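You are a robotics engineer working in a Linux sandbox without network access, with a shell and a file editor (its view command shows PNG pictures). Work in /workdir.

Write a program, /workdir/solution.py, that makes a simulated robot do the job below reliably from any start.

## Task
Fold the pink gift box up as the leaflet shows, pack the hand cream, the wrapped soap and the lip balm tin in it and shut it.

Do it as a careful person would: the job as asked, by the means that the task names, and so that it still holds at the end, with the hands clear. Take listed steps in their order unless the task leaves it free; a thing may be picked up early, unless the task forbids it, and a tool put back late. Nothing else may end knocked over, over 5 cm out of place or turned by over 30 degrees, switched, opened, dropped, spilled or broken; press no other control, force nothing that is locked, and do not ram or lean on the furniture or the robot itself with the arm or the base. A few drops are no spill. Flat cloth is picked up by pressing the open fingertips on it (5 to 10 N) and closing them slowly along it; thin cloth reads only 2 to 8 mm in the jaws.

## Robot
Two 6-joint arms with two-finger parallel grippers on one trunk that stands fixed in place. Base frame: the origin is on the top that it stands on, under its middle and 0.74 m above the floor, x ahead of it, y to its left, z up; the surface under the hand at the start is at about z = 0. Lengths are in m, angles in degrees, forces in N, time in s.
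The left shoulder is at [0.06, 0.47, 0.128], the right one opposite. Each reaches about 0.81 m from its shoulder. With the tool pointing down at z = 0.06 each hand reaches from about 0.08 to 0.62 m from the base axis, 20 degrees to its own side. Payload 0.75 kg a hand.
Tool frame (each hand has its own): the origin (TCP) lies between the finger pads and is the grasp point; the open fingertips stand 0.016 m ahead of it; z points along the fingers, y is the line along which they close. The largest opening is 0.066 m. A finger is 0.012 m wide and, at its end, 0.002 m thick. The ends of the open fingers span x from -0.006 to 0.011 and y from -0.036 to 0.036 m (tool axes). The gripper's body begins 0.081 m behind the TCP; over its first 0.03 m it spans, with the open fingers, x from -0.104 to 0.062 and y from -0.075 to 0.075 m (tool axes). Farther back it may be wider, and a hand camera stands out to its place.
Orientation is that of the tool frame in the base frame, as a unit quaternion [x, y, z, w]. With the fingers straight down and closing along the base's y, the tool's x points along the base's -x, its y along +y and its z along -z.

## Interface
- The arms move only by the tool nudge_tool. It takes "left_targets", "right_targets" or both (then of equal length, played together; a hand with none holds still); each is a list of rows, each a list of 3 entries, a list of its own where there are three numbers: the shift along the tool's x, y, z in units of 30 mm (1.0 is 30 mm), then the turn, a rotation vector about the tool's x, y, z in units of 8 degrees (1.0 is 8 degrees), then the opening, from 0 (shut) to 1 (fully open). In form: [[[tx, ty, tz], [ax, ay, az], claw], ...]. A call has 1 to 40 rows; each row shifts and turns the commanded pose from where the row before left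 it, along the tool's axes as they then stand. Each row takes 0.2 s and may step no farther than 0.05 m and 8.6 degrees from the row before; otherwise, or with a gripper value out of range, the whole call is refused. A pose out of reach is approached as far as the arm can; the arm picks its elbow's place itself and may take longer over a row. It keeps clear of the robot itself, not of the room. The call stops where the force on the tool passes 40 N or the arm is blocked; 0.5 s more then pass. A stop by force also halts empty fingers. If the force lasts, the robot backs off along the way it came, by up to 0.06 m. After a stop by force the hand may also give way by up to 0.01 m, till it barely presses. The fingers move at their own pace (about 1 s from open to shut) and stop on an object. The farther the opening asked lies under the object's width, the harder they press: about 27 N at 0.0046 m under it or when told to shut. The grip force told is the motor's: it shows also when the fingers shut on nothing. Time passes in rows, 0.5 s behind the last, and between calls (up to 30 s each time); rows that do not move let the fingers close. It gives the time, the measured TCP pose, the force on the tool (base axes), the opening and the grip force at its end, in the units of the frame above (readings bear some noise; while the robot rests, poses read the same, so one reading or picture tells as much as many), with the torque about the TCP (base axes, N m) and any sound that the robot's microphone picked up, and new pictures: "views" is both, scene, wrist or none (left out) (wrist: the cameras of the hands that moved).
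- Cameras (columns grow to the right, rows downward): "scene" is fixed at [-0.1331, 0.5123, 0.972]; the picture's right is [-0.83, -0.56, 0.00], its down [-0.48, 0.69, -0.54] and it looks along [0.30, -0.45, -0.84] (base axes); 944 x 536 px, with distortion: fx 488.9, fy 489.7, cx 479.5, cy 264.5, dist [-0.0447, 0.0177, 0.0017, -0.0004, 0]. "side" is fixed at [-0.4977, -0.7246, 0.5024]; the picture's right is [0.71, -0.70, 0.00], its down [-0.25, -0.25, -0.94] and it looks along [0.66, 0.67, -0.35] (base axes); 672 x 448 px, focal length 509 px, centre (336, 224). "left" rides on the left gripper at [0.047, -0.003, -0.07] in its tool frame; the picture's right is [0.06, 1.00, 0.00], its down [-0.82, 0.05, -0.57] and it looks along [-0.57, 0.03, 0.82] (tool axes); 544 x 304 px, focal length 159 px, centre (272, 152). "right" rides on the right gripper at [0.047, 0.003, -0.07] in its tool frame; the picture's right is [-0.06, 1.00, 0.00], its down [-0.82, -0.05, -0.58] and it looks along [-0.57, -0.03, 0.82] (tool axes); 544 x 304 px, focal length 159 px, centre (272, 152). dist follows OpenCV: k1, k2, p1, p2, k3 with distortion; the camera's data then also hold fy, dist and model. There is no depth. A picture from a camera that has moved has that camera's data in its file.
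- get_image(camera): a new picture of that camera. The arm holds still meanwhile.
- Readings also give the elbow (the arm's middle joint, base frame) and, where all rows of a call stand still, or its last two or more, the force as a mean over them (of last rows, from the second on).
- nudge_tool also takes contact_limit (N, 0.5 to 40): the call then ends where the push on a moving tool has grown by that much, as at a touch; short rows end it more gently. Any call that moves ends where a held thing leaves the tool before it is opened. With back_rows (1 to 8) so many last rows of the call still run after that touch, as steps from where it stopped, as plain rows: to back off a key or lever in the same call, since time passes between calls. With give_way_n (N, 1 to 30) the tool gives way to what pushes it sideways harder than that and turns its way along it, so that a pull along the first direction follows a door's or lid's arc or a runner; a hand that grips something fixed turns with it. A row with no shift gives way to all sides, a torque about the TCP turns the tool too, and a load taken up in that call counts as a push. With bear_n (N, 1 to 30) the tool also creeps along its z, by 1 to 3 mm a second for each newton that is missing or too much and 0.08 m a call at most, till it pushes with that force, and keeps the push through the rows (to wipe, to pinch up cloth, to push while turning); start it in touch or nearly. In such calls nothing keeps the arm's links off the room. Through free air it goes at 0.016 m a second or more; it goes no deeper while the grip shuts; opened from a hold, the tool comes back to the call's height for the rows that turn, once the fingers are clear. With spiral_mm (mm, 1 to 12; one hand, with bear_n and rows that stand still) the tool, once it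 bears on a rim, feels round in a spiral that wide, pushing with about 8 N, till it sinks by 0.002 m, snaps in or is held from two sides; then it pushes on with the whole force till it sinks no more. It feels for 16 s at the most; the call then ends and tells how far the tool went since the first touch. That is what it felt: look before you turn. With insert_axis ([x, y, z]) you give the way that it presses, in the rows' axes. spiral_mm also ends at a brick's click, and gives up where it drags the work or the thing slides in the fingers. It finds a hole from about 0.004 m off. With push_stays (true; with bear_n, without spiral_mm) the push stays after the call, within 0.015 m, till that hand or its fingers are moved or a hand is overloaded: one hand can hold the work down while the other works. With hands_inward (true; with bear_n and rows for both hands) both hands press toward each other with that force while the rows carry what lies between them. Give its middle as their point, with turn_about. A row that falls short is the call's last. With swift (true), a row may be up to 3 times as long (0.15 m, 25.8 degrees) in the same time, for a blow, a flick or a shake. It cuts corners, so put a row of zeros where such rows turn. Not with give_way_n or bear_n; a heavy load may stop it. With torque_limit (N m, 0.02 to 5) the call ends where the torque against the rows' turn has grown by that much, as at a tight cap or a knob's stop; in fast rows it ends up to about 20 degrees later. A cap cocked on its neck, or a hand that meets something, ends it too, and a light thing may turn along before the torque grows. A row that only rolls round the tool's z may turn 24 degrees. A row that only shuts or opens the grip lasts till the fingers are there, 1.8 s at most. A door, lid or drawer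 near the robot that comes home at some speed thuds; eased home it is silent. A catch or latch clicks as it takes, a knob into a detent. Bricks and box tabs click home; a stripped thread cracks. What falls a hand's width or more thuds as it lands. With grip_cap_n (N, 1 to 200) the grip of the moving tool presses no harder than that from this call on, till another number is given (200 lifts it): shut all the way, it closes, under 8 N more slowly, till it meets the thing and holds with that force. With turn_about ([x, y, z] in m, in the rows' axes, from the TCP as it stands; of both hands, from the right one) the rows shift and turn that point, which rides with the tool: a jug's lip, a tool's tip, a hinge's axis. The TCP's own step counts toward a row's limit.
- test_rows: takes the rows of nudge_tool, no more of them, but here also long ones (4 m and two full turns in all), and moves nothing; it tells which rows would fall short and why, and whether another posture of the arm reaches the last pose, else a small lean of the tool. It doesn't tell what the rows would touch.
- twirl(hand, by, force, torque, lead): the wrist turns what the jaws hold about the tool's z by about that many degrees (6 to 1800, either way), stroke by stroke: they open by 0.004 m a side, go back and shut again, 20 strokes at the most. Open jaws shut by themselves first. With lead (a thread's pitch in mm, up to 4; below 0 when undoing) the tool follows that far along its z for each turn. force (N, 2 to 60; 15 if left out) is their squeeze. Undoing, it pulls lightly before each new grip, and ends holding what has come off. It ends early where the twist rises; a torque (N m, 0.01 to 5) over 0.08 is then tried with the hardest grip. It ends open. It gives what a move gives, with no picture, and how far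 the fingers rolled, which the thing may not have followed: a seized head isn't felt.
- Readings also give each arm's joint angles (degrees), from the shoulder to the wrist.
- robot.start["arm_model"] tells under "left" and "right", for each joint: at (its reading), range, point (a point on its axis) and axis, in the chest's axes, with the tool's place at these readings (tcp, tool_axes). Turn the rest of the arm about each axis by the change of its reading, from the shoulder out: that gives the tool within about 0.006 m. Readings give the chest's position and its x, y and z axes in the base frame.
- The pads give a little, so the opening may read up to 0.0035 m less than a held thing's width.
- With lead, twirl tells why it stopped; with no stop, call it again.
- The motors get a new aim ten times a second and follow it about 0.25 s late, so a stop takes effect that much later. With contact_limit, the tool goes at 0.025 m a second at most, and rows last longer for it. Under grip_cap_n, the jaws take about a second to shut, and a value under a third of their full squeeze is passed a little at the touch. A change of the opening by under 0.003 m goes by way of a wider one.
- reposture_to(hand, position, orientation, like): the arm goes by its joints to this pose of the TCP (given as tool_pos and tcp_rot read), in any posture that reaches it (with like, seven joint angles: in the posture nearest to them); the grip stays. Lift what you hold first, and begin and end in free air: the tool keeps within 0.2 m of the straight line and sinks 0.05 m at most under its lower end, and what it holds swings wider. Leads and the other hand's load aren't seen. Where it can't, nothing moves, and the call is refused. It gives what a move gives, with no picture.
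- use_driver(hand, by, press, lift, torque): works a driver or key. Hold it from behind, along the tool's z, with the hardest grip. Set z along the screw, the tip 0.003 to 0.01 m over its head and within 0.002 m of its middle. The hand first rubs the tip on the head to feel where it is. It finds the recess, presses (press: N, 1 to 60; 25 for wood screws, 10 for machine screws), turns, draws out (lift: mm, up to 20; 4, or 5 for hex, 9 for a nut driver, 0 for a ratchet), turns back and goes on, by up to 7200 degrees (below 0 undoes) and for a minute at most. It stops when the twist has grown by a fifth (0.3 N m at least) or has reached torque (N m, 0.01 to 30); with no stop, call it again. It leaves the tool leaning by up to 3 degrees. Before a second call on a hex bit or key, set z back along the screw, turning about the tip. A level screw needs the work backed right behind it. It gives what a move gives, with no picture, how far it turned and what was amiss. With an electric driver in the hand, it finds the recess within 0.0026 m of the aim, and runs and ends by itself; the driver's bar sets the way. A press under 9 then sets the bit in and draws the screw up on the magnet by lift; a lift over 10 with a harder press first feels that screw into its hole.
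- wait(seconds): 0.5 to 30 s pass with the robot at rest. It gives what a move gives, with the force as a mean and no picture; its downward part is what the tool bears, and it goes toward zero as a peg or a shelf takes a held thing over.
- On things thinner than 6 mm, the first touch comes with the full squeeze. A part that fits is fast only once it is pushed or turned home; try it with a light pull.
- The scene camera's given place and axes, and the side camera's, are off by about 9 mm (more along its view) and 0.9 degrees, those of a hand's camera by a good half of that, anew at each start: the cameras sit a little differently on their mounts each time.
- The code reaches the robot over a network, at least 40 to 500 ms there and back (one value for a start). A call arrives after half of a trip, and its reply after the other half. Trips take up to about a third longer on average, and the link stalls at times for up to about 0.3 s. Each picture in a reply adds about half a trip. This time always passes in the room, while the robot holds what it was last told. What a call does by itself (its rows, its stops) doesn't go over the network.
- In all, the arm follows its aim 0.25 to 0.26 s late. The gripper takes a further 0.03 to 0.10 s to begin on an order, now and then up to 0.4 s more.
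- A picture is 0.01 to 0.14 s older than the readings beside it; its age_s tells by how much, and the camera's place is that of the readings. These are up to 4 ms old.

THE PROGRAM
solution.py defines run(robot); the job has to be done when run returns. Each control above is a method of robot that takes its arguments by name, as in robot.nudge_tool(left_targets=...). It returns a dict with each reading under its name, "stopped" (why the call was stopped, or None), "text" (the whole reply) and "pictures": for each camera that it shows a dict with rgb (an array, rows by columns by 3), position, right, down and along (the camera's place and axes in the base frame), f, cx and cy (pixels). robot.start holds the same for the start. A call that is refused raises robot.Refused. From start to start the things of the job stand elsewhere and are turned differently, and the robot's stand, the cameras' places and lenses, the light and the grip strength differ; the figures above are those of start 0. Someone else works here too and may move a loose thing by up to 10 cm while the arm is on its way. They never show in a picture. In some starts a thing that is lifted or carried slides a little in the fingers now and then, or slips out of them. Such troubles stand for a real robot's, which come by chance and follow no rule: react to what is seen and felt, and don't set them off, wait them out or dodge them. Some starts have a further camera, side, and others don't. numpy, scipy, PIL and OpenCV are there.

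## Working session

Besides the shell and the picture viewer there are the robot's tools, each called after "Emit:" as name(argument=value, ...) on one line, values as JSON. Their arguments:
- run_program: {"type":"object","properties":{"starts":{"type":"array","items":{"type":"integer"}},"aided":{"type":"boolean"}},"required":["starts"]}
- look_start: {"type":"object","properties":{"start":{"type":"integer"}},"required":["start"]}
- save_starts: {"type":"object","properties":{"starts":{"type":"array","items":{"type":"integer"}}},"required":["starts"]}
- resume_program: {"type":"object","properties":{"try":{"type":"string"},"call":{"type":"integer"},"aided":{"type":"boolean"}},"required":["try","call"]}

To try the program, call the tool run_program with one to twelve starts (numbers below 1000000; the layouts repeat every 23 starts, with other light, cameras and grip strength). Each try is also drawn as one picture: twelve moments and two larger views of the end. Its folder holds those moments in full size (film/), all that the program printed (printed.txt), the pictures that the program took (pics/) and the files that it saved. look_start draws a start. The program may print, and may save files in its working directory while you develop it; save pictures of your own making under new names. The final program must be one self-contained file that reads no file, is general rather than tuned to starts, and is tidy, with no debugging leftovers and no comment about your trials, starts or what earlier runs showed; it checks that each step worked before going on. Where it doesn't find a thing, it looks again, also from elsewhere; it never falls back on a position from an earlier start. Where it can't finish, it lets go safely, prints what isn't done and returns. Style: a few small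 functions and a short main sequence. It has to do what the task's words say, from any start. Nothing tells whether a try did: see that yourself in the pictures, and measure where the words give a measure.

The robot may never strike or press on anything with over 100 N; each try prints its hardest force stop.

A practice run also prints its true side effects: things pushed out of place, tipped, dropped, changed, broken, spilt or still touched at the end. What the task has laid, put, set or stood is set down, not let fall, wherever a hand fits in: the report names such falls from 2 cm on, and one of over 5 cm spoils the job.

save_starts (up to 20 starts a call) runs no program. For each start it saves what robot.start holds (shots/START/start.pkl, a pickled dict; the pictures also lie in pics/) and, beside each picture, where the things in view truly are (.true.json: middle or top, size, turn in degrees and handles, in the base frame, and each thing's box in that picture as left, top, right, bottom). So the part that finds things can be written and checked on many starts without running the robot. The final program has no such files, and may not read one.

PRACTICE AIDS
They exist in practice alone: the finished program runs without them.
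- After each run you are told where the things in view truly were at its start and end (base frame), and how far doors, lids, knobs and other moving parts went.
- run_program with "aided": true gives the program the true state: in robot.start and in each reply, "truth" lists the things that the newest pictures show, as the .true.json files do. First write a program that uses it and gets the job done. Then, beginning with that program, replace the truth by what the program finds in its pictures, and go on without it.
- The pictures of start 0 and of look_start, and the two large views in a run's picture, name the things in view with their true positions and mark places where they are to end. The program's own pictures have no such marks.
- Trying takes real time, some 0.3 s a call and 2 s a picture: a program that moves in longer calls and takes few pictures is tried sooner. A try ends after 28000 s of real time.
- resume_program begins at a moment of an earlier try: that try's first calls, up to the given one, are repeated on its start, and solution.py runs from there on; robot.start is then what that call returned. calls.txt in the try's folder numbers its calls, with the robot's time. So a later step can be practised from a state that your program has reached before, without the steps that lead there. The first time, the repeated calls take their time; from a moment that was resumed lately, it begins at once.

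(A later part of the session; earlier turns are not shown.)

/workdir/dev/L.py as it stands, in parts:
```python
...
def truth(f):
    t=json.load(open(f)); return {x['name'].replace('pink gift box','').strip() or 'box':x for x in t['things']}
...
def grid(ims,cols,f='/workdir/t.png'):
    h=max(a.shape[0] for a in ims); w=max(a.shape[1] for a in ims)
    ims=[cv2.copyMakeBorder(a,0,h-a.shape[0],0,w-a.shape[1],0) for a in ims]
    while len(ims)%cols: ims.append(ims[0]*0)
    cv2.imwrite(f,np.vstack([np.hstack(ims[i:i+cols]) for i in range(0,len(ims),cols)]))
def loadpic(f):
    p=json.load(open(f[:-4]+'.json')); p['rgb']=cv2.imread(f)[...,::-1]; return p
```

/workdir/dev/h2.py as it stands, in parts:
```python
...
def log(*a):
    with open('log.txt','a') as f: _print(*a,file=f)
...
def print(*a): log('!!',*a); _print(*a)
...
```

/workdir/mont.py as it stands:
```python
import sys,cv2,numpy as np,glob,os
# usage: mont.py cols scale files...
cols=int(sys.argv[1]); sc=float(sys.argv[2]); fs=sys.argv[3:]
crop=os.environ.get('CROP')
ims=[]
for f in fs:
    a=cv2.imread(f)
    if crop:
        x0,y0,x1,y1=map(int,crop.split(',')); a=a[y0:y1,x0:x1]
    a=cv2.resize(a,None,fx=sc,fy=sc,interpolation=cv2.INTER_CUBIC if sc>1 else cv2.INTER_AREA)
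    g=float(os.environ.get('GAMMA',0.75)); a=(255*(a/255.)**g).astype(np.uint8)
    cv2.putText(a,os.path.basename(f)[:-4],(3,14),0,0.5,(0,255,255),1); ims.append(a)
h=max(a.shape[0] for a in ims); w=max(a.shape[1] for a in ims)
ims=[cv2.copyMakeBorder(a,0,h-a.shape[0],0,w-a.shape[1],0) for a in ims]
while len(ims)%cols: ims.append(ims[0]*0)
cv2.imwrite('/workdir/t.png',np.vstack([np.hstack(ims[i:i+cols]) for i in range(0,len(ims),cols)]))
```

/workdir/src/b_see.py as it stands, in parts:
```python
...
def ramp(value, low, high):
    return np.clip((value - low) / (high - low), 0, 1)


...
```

View /workdir/m1.png

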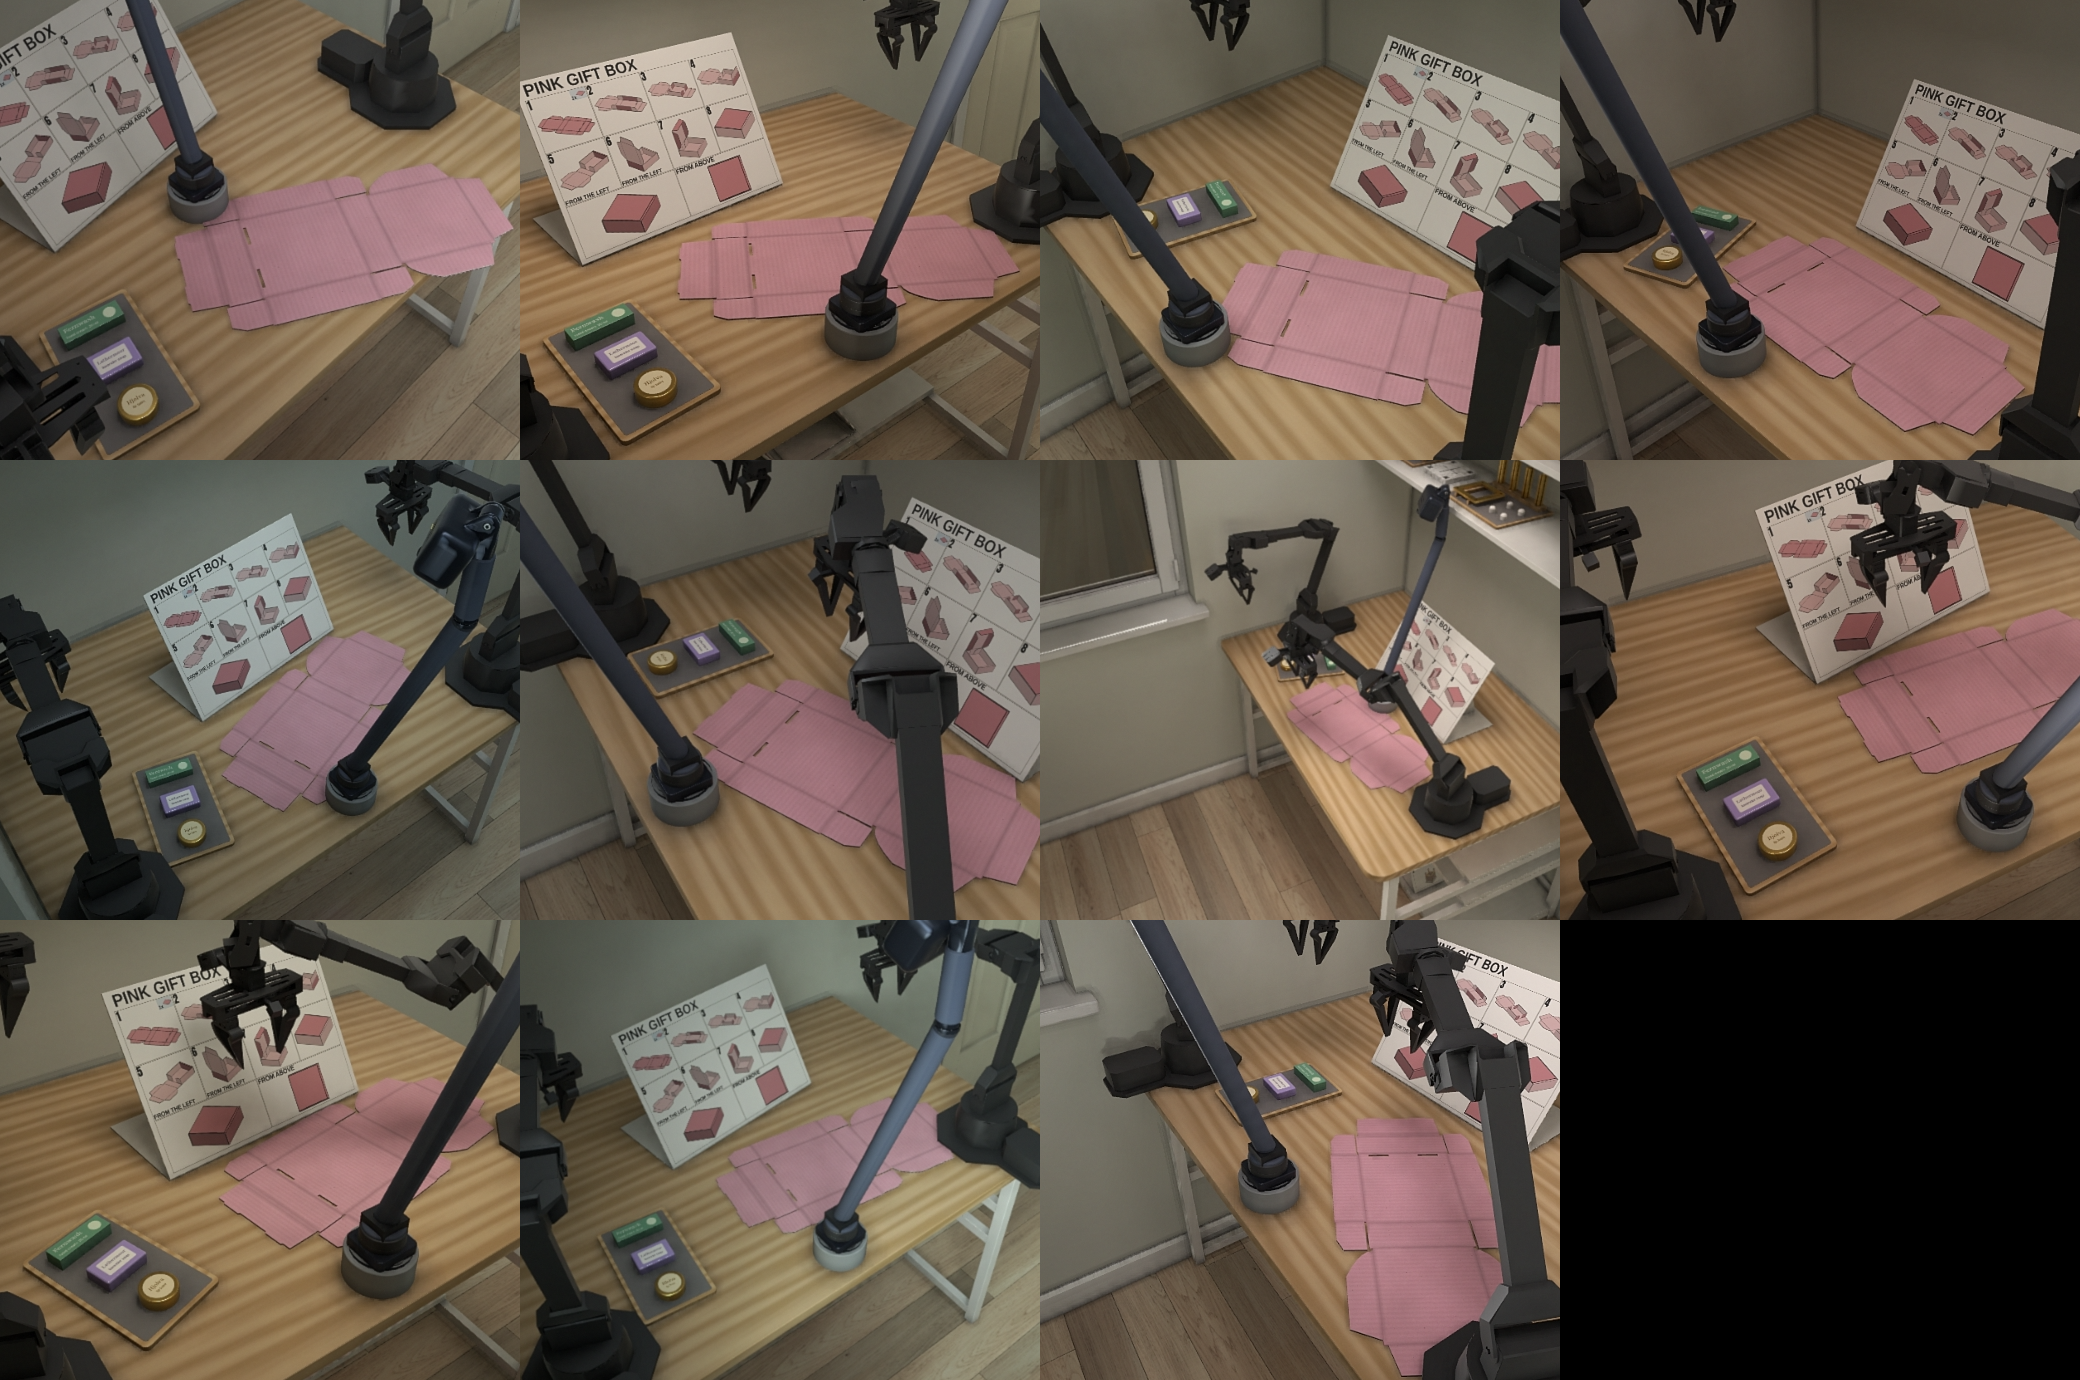

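```bash
cd /workdir && cat > dev/g1.py <<'E'
from dev.L import *
fs=sorted(glob.glob('runs/063_start8/pics/*left.png'))[-3:]+sorted(glob.glob('runs/063_start18/pics/*right.png'))[-3:]+sorted(glob.glob('runs/063_start11/pics/*right.png'))[-3:]
ims=[]
for f in fs[2::3]+[f'shots/{s}/pics/000_scene.png' for s in (0,3,8)]:
    p=loadpic(f); rgb=cv2.GaussianBlur(np.float32(p['rgb']),(0,0),.7)+4
    r,b=np.log(rgb[...,0]/rgb[...,1]),np.log(rgb[...,2]/rgb[...,1])
    if 'scene' in f:
        t=truth(f[:-4]+'.true.json')['gift goods board']['box']; cx,cy=(t[0]+t[2])//2,(t[1]+t[3])//2; sl=np.s_[max(0,cy-90):cy+90,cx-150:cx+150]
    else: sl=np.s_[:180,140:440]
    ims+=[cv2.resize(a,None,fx=1.5,fy=1.5) for a in (p['rgb'][sl][...,::-1],cv2.applyColorMap(np.uint8(255*ramp(r[sl],-.5,.5)),cv2.COLORMAP_TURBO),cv2.applyColorMap(np.uint8(255*ramp(b[sl],-1,.5)),cv2.COLORMAP_TURBO),cv2.applyColorMap(np.uint8(255*ramp((-b-r)[sl],-.2,.8)),cv2.COLORMAP_TURBO))]
grid(ims,4)
for s in range(23):
    o=[]
    for c in ('left','right'):
        p=loadpic(f'shots/{s}/pics/000_{c}.png'); rgb=cv2.GaussianBlur(np.float32(p['rgb']),(0,0),.7)+4
        r,b=np.log(rgb[...,0]/rgb[...,1]),np.log(rgb[...,2]/rgb[...,1]); sl=np.s_[10:100,220:320]
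        o+=[np.median(r[sl]),np.median(b[sl]),np.percentile((-r-b)[sl],50),np.percentile((-r-b)[sl],99.5)]
    print(s,' '.join('%.2f'%v for v in o))
E
python -m dev.g1
```

```text
0 0.19 -0.31 0.12 0.16 0.22 -0.33 0.11 0.14
1 0.22 -0.31 0.10 0.14 0.12 -0.30 0.18 0.21
2 0.18 -0.27 0.09 0.32 0.16 -0.27 0.12 0.15
3 0.22 -0.29 0.08 0.13 0.18 -0.26 0.09 0.12
4 0.18 -0.28 0.11 0.14 0.21 -0.31 0.10 0.13
5 0.19 -0.26 0.07 0.12 0.37 0.01 -0.38 0.10
6 0.23 -0.30 0.07 0.12 0.37 0.04 -0.41 0.08
7 0.22 -0.27 0.05 0.18 0.36 0.07 -0.42 0.06
8 0.20 -0.33 0.13 0.47 0.11 -0.31 0.20 0.23
9 0.19 -0.32 0.14 0.18 0.29 0.00 -0.29 0.18
10 0.17 -0.24 0.08 0.38 0.22 -0.28 0.06 0.10
11 0.10 -0.21 0.10 0.17 0.15 -0.23 0.07 0.32
12 0.11 -0.18 0.10 0.18 0.18 -0.26 0.08 0.14
13 0.21 -0.29 0.08 0.13 0.23 -0.33 0.11 0.14
14 0.15 -0.27 0.12 0.16 0.16 -0.28 0.12 0.15
15 0.19 -0.26 0.07 0.12 0.20 -0.27 0.08 0.11
16 0.22 -0.24 0.02 0.07 0.25 -0.32 0.07 0.10
17 0.16 -0.26 0.10 0.31 0.33 0.07 -0.40 0.10
18 0.34 0.02 -0.36 0.12 0.22 -0.28 0.07 0.10
19 0.24 -0.31 0.07 0.10 0.36 0.03 -0.39 -0.10
20 0.20 -0.35 0.15 0.35 0.32 -0.02 -0.30 0.17
21 0.17 -0.32 0.15 0.21 0.22 -0.33 0.12 0.14
22 0.19 -0.25 0.07 0.33 0.35 0.04 -0.39 0.09
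```

View /workdir/t.png

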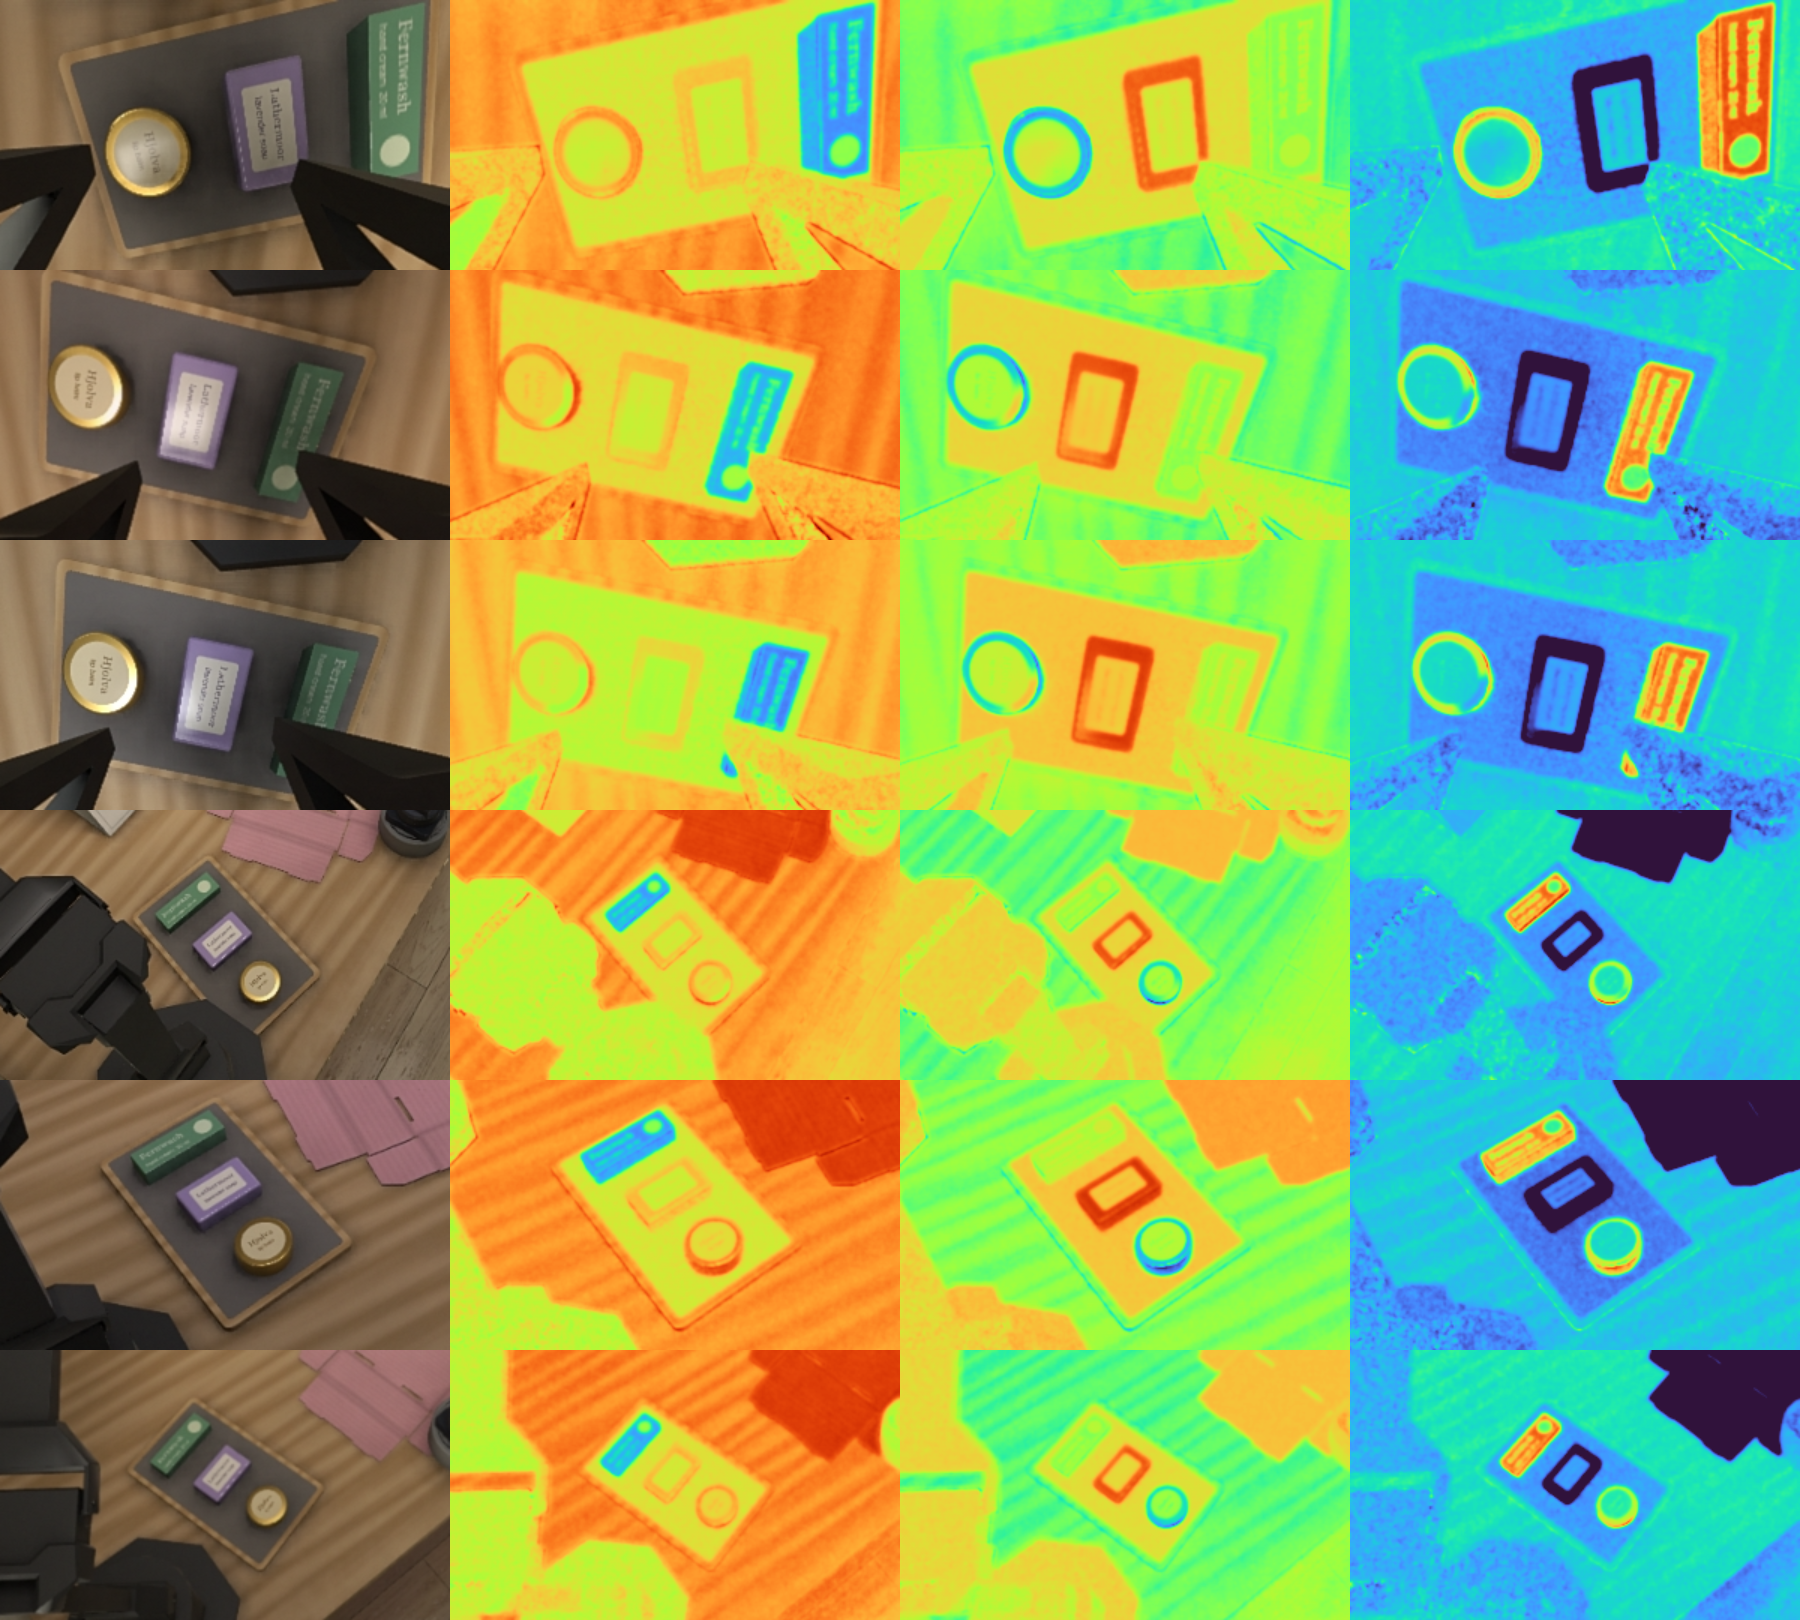

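```bash
cd /workdir && for r in 059 060; do echo $r; grep " shut\| tuck\| press\| off\| free\| lid\| over\|>" runs/${r}_start5/log.txt | tail -19 | sed 's/LBE=[0-9]* //;s/RBE=[0-9]* //;s/LFE=[0-9]* //;s/RFE=[0-9]* //;s/  */ /g' | cut -c1-200; done; tail -30 runs/060_start5/printed.txt | cut -c1-200; ls runs/060_start5/pics | grep png | tail -7; CROP=380,120,760,380 python mont.py 3 1.5 $(ls runs/060_start5/pics/*scene.png | tail -6)
```

```text
059
 > 163 heard: click, click
 shut B want [ 0. 30.7 176. ] err [-1.9 4.1 -1. ] w 0.0 F [ 0.5 3.1 -0.3] BW=90 FW=90 IW=98 LLW=100 LS=89 L=23 LF=84 RLW=100 RS=89 WT=81 box [180, -16, 2, -180, 0]
 shut130 B want [ -0. 10.2 146.3] err [-1.9 5.3 0.6] w 0.0 F [0.7 6. 0.1] BW=90 FW=90 IW=98 LLW=100 LS=89 L=30 LF=84 RLW=100 WT=81 box [164, 109, 11, 171, 6]
 shut145 B want [ 0. -11.6 123.7] err [-1. 3.7 15.6] w 0.0 F [ 2.3 13. 11.2] BW=90 FW=90 IW=98 LLW=100 LS=89 L=22 LF=103 RLW=100 WT=81 box [173, 160, 2, 165, 0]
 shut158 B want [ 0. -25.1 100.1] err [-2.4 6.8 14. ] w 0.0 F [ 2.9 19.8 10.7] BW=91 FW=90 IW=98 LLW=100 LS=89 L=31 LF=126 RLW=100 WT=81 box [178, 169, 1, 162, 0]
 tuck F want [ -0.7 -67.8 89.5] err [-0. 2. -1.2] w 0.1 F [-3.4 -2. -0.5] BW=90 FW=90 IW=98 LLW=100 LS=89 L=41 LF=85 RLW=100 WT=81 box [209, 203, 2, 119, 0]
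 tuck F want [ 9.2 -64.6 59.9] err [ 0.9 1.5 -1.7] w 0.1 F [-0.7 -3.2 -1.1] BW=90 FW=90 IW=98 LLW=100 LS=89 L=66 LF=118 RLW=100 WT=81 box [226, 198, 2, 122, 0]
 off F want [ 0. -105.6 59.9] err [ 0.6 -0.2 -1.3] w 0.1 F [ 3.2 2.3 -0.1] BW=90 FW=90 IW=98 LLW=100 LS=89 L=74 LF=85 RLW=100 WT=81 box [228, 194, 2, 122, 0]
 press B want [ 4.6 0.3 55.4] err [-27.3 47.2 5.1] w 0.0 F [-1.3 10.5 19. ] BW=91 FW=90 IW=98 LLW=100 LS=89 L=86 LF=34 RLW=100 RS=89 WT=81 box [233, 197, 1, 123, 0]
 free B want [ 9. 30. 112.5] err [-12.1 8.4 3.8] w 0.0 F [ 4.2 -3.2 0.1] BW=90 FW=90 IW=98 LLW=100 LS=89 L=84 LF=58 RLW=100 RS=89 WT=81 box [248, 196, 2, 123, 0]
 free B want [ 9. 30. 112.5] err [-12.1 8.4 3.8] w 0.0 F [ 4.2 -3.2 0.1] BW=90 FW=90 IW=98 LLW=100 LS=89 L=84 LF=58 RLW=100 RS=89 WT=81 box [248, 196, 2, 123, 0]
MARK shut call 184 t 603.0 BW=90 FW=90 IW=98 LLW=100 LS=89 L=84 LF=58 RLW=100 RS=89 WT=81 box [248, 196, 2, 123, 0]
060
 > 163 heard: click, click
 shut B want [ -0. 30.7 176. ] err [-2.2 3.4 -1.5] w 0.0 F [0.3 2.5 0.2] BW=90 FW=90 IW=98 LLW=100 LS=89 L=23 LF=84 RLW=100 RS=89 WT=81 box [180, -15, 2, -180, 0]
 shut130 B want [ -0. 10.2 146.3] err [-0.8 4.5 0.2] w 0.0 F [ 0.1 2.7 -0.2] BW=90 FW=90 IW=98 LLW=100 LS=89 L=38 LF=84 RLW=100 RS=89 WT=81 box [180, -15, 2, -180, 0]
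 shut145 B want [ 0. -11.6 123.7] err [-1.1 4.5 -0.4] w 0.0 F [1. 3.3 0.4] BW=90 FW=90 IW=98 LLW=100 LS=89 L=53 LF=84 RLW=100 RS=89 WT=81 box [180, -15, 2, -180, 0]
 shut158 B want [ 0. -25.1 100.1] err [-1.2 4.3 -0.5] w 0.0 F [1.4 3.6 0.6] BW=90 FW=90 IW=98 LLW=100 LS=89 L=67 LF=84 RLW=100 RS=89 WT=81 box [180, -15, 2, -180, 0]
 tuck F want [ -0. -70.9 89.5] err [-0.3 0.5 -1.6] w 0.1 F [ 1.1 -4.3 0.6] BW=88 FW=90 IW=98 LLW=100 LS=89 L=68 LF=107 RLW=100 RS=89 WT=81 box [180, -15, 2, -180, 0]
 tuck F want [ -0. -76.4 59.9] err [ 0. 1.5 -0.1] w 0.1 F [-0.4 -0.8 2. ] BW=88 FW=90 IW=98 LLW=100 LS=89 L=82 LF=105 RLW=100 RS=89 WT=81 box [180, -16, 2, -180, 0]
 off F want [ -0. -105.6 59.9] err [-0.7 0.9 -2.1] w 0.1 F [-1.3 2.7 -0.7] BW=87 FW=90 IW=98 LLW=100 LS=89 L=83 LF=93 RLW=100 RS=89 WT=81 box [180, -13, 2, -180, 0]
 press B want [-0. -5. 55.4] err [ 0.3 7.8 -0.5] w 0.0 F [-0.3 1.3 13.8] BW=89 FW=90 IW=98 LLW=100 LS=90 L=93 LF=87 RLW=100 RS=90 WT=81 box [180, -15, 2, -180, 0]
 free B want [ 0. 19. 112.5] err [-1.1 3.9 -0.2] w 0.0 F [-1.2 -2.7 -0.4] BW=88 FW=90 IW=98 LLW=100 LS=90 L=92 LF=88 RLW=100 RS=90 WT=81 box [180, -15, 2, -180, 0]
 free B want [ 0. 19. 112.5] err [-1.1 3.9 -0.2] w 0.0 F [-1.2 -2.7 -0.4] BW=88 FW=90 IW=98 LLW=100 LS=90 L=92 LF=88 RLW=100 RS=90 WT=81 box [180, -15, 2, -180, 0]
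MARK shut call 182 t 592.4 BW=88 FW=90 IW=98 LLW=100 LS=90 L=92 LF=88 RLW=100 RS=90 WT=81 box [180, -15, 2, -180, 0]
223_scene.png
225_scene.png
229_scene.png
230_right.png
232_scene.png
233_right.png
234_scene.png
```

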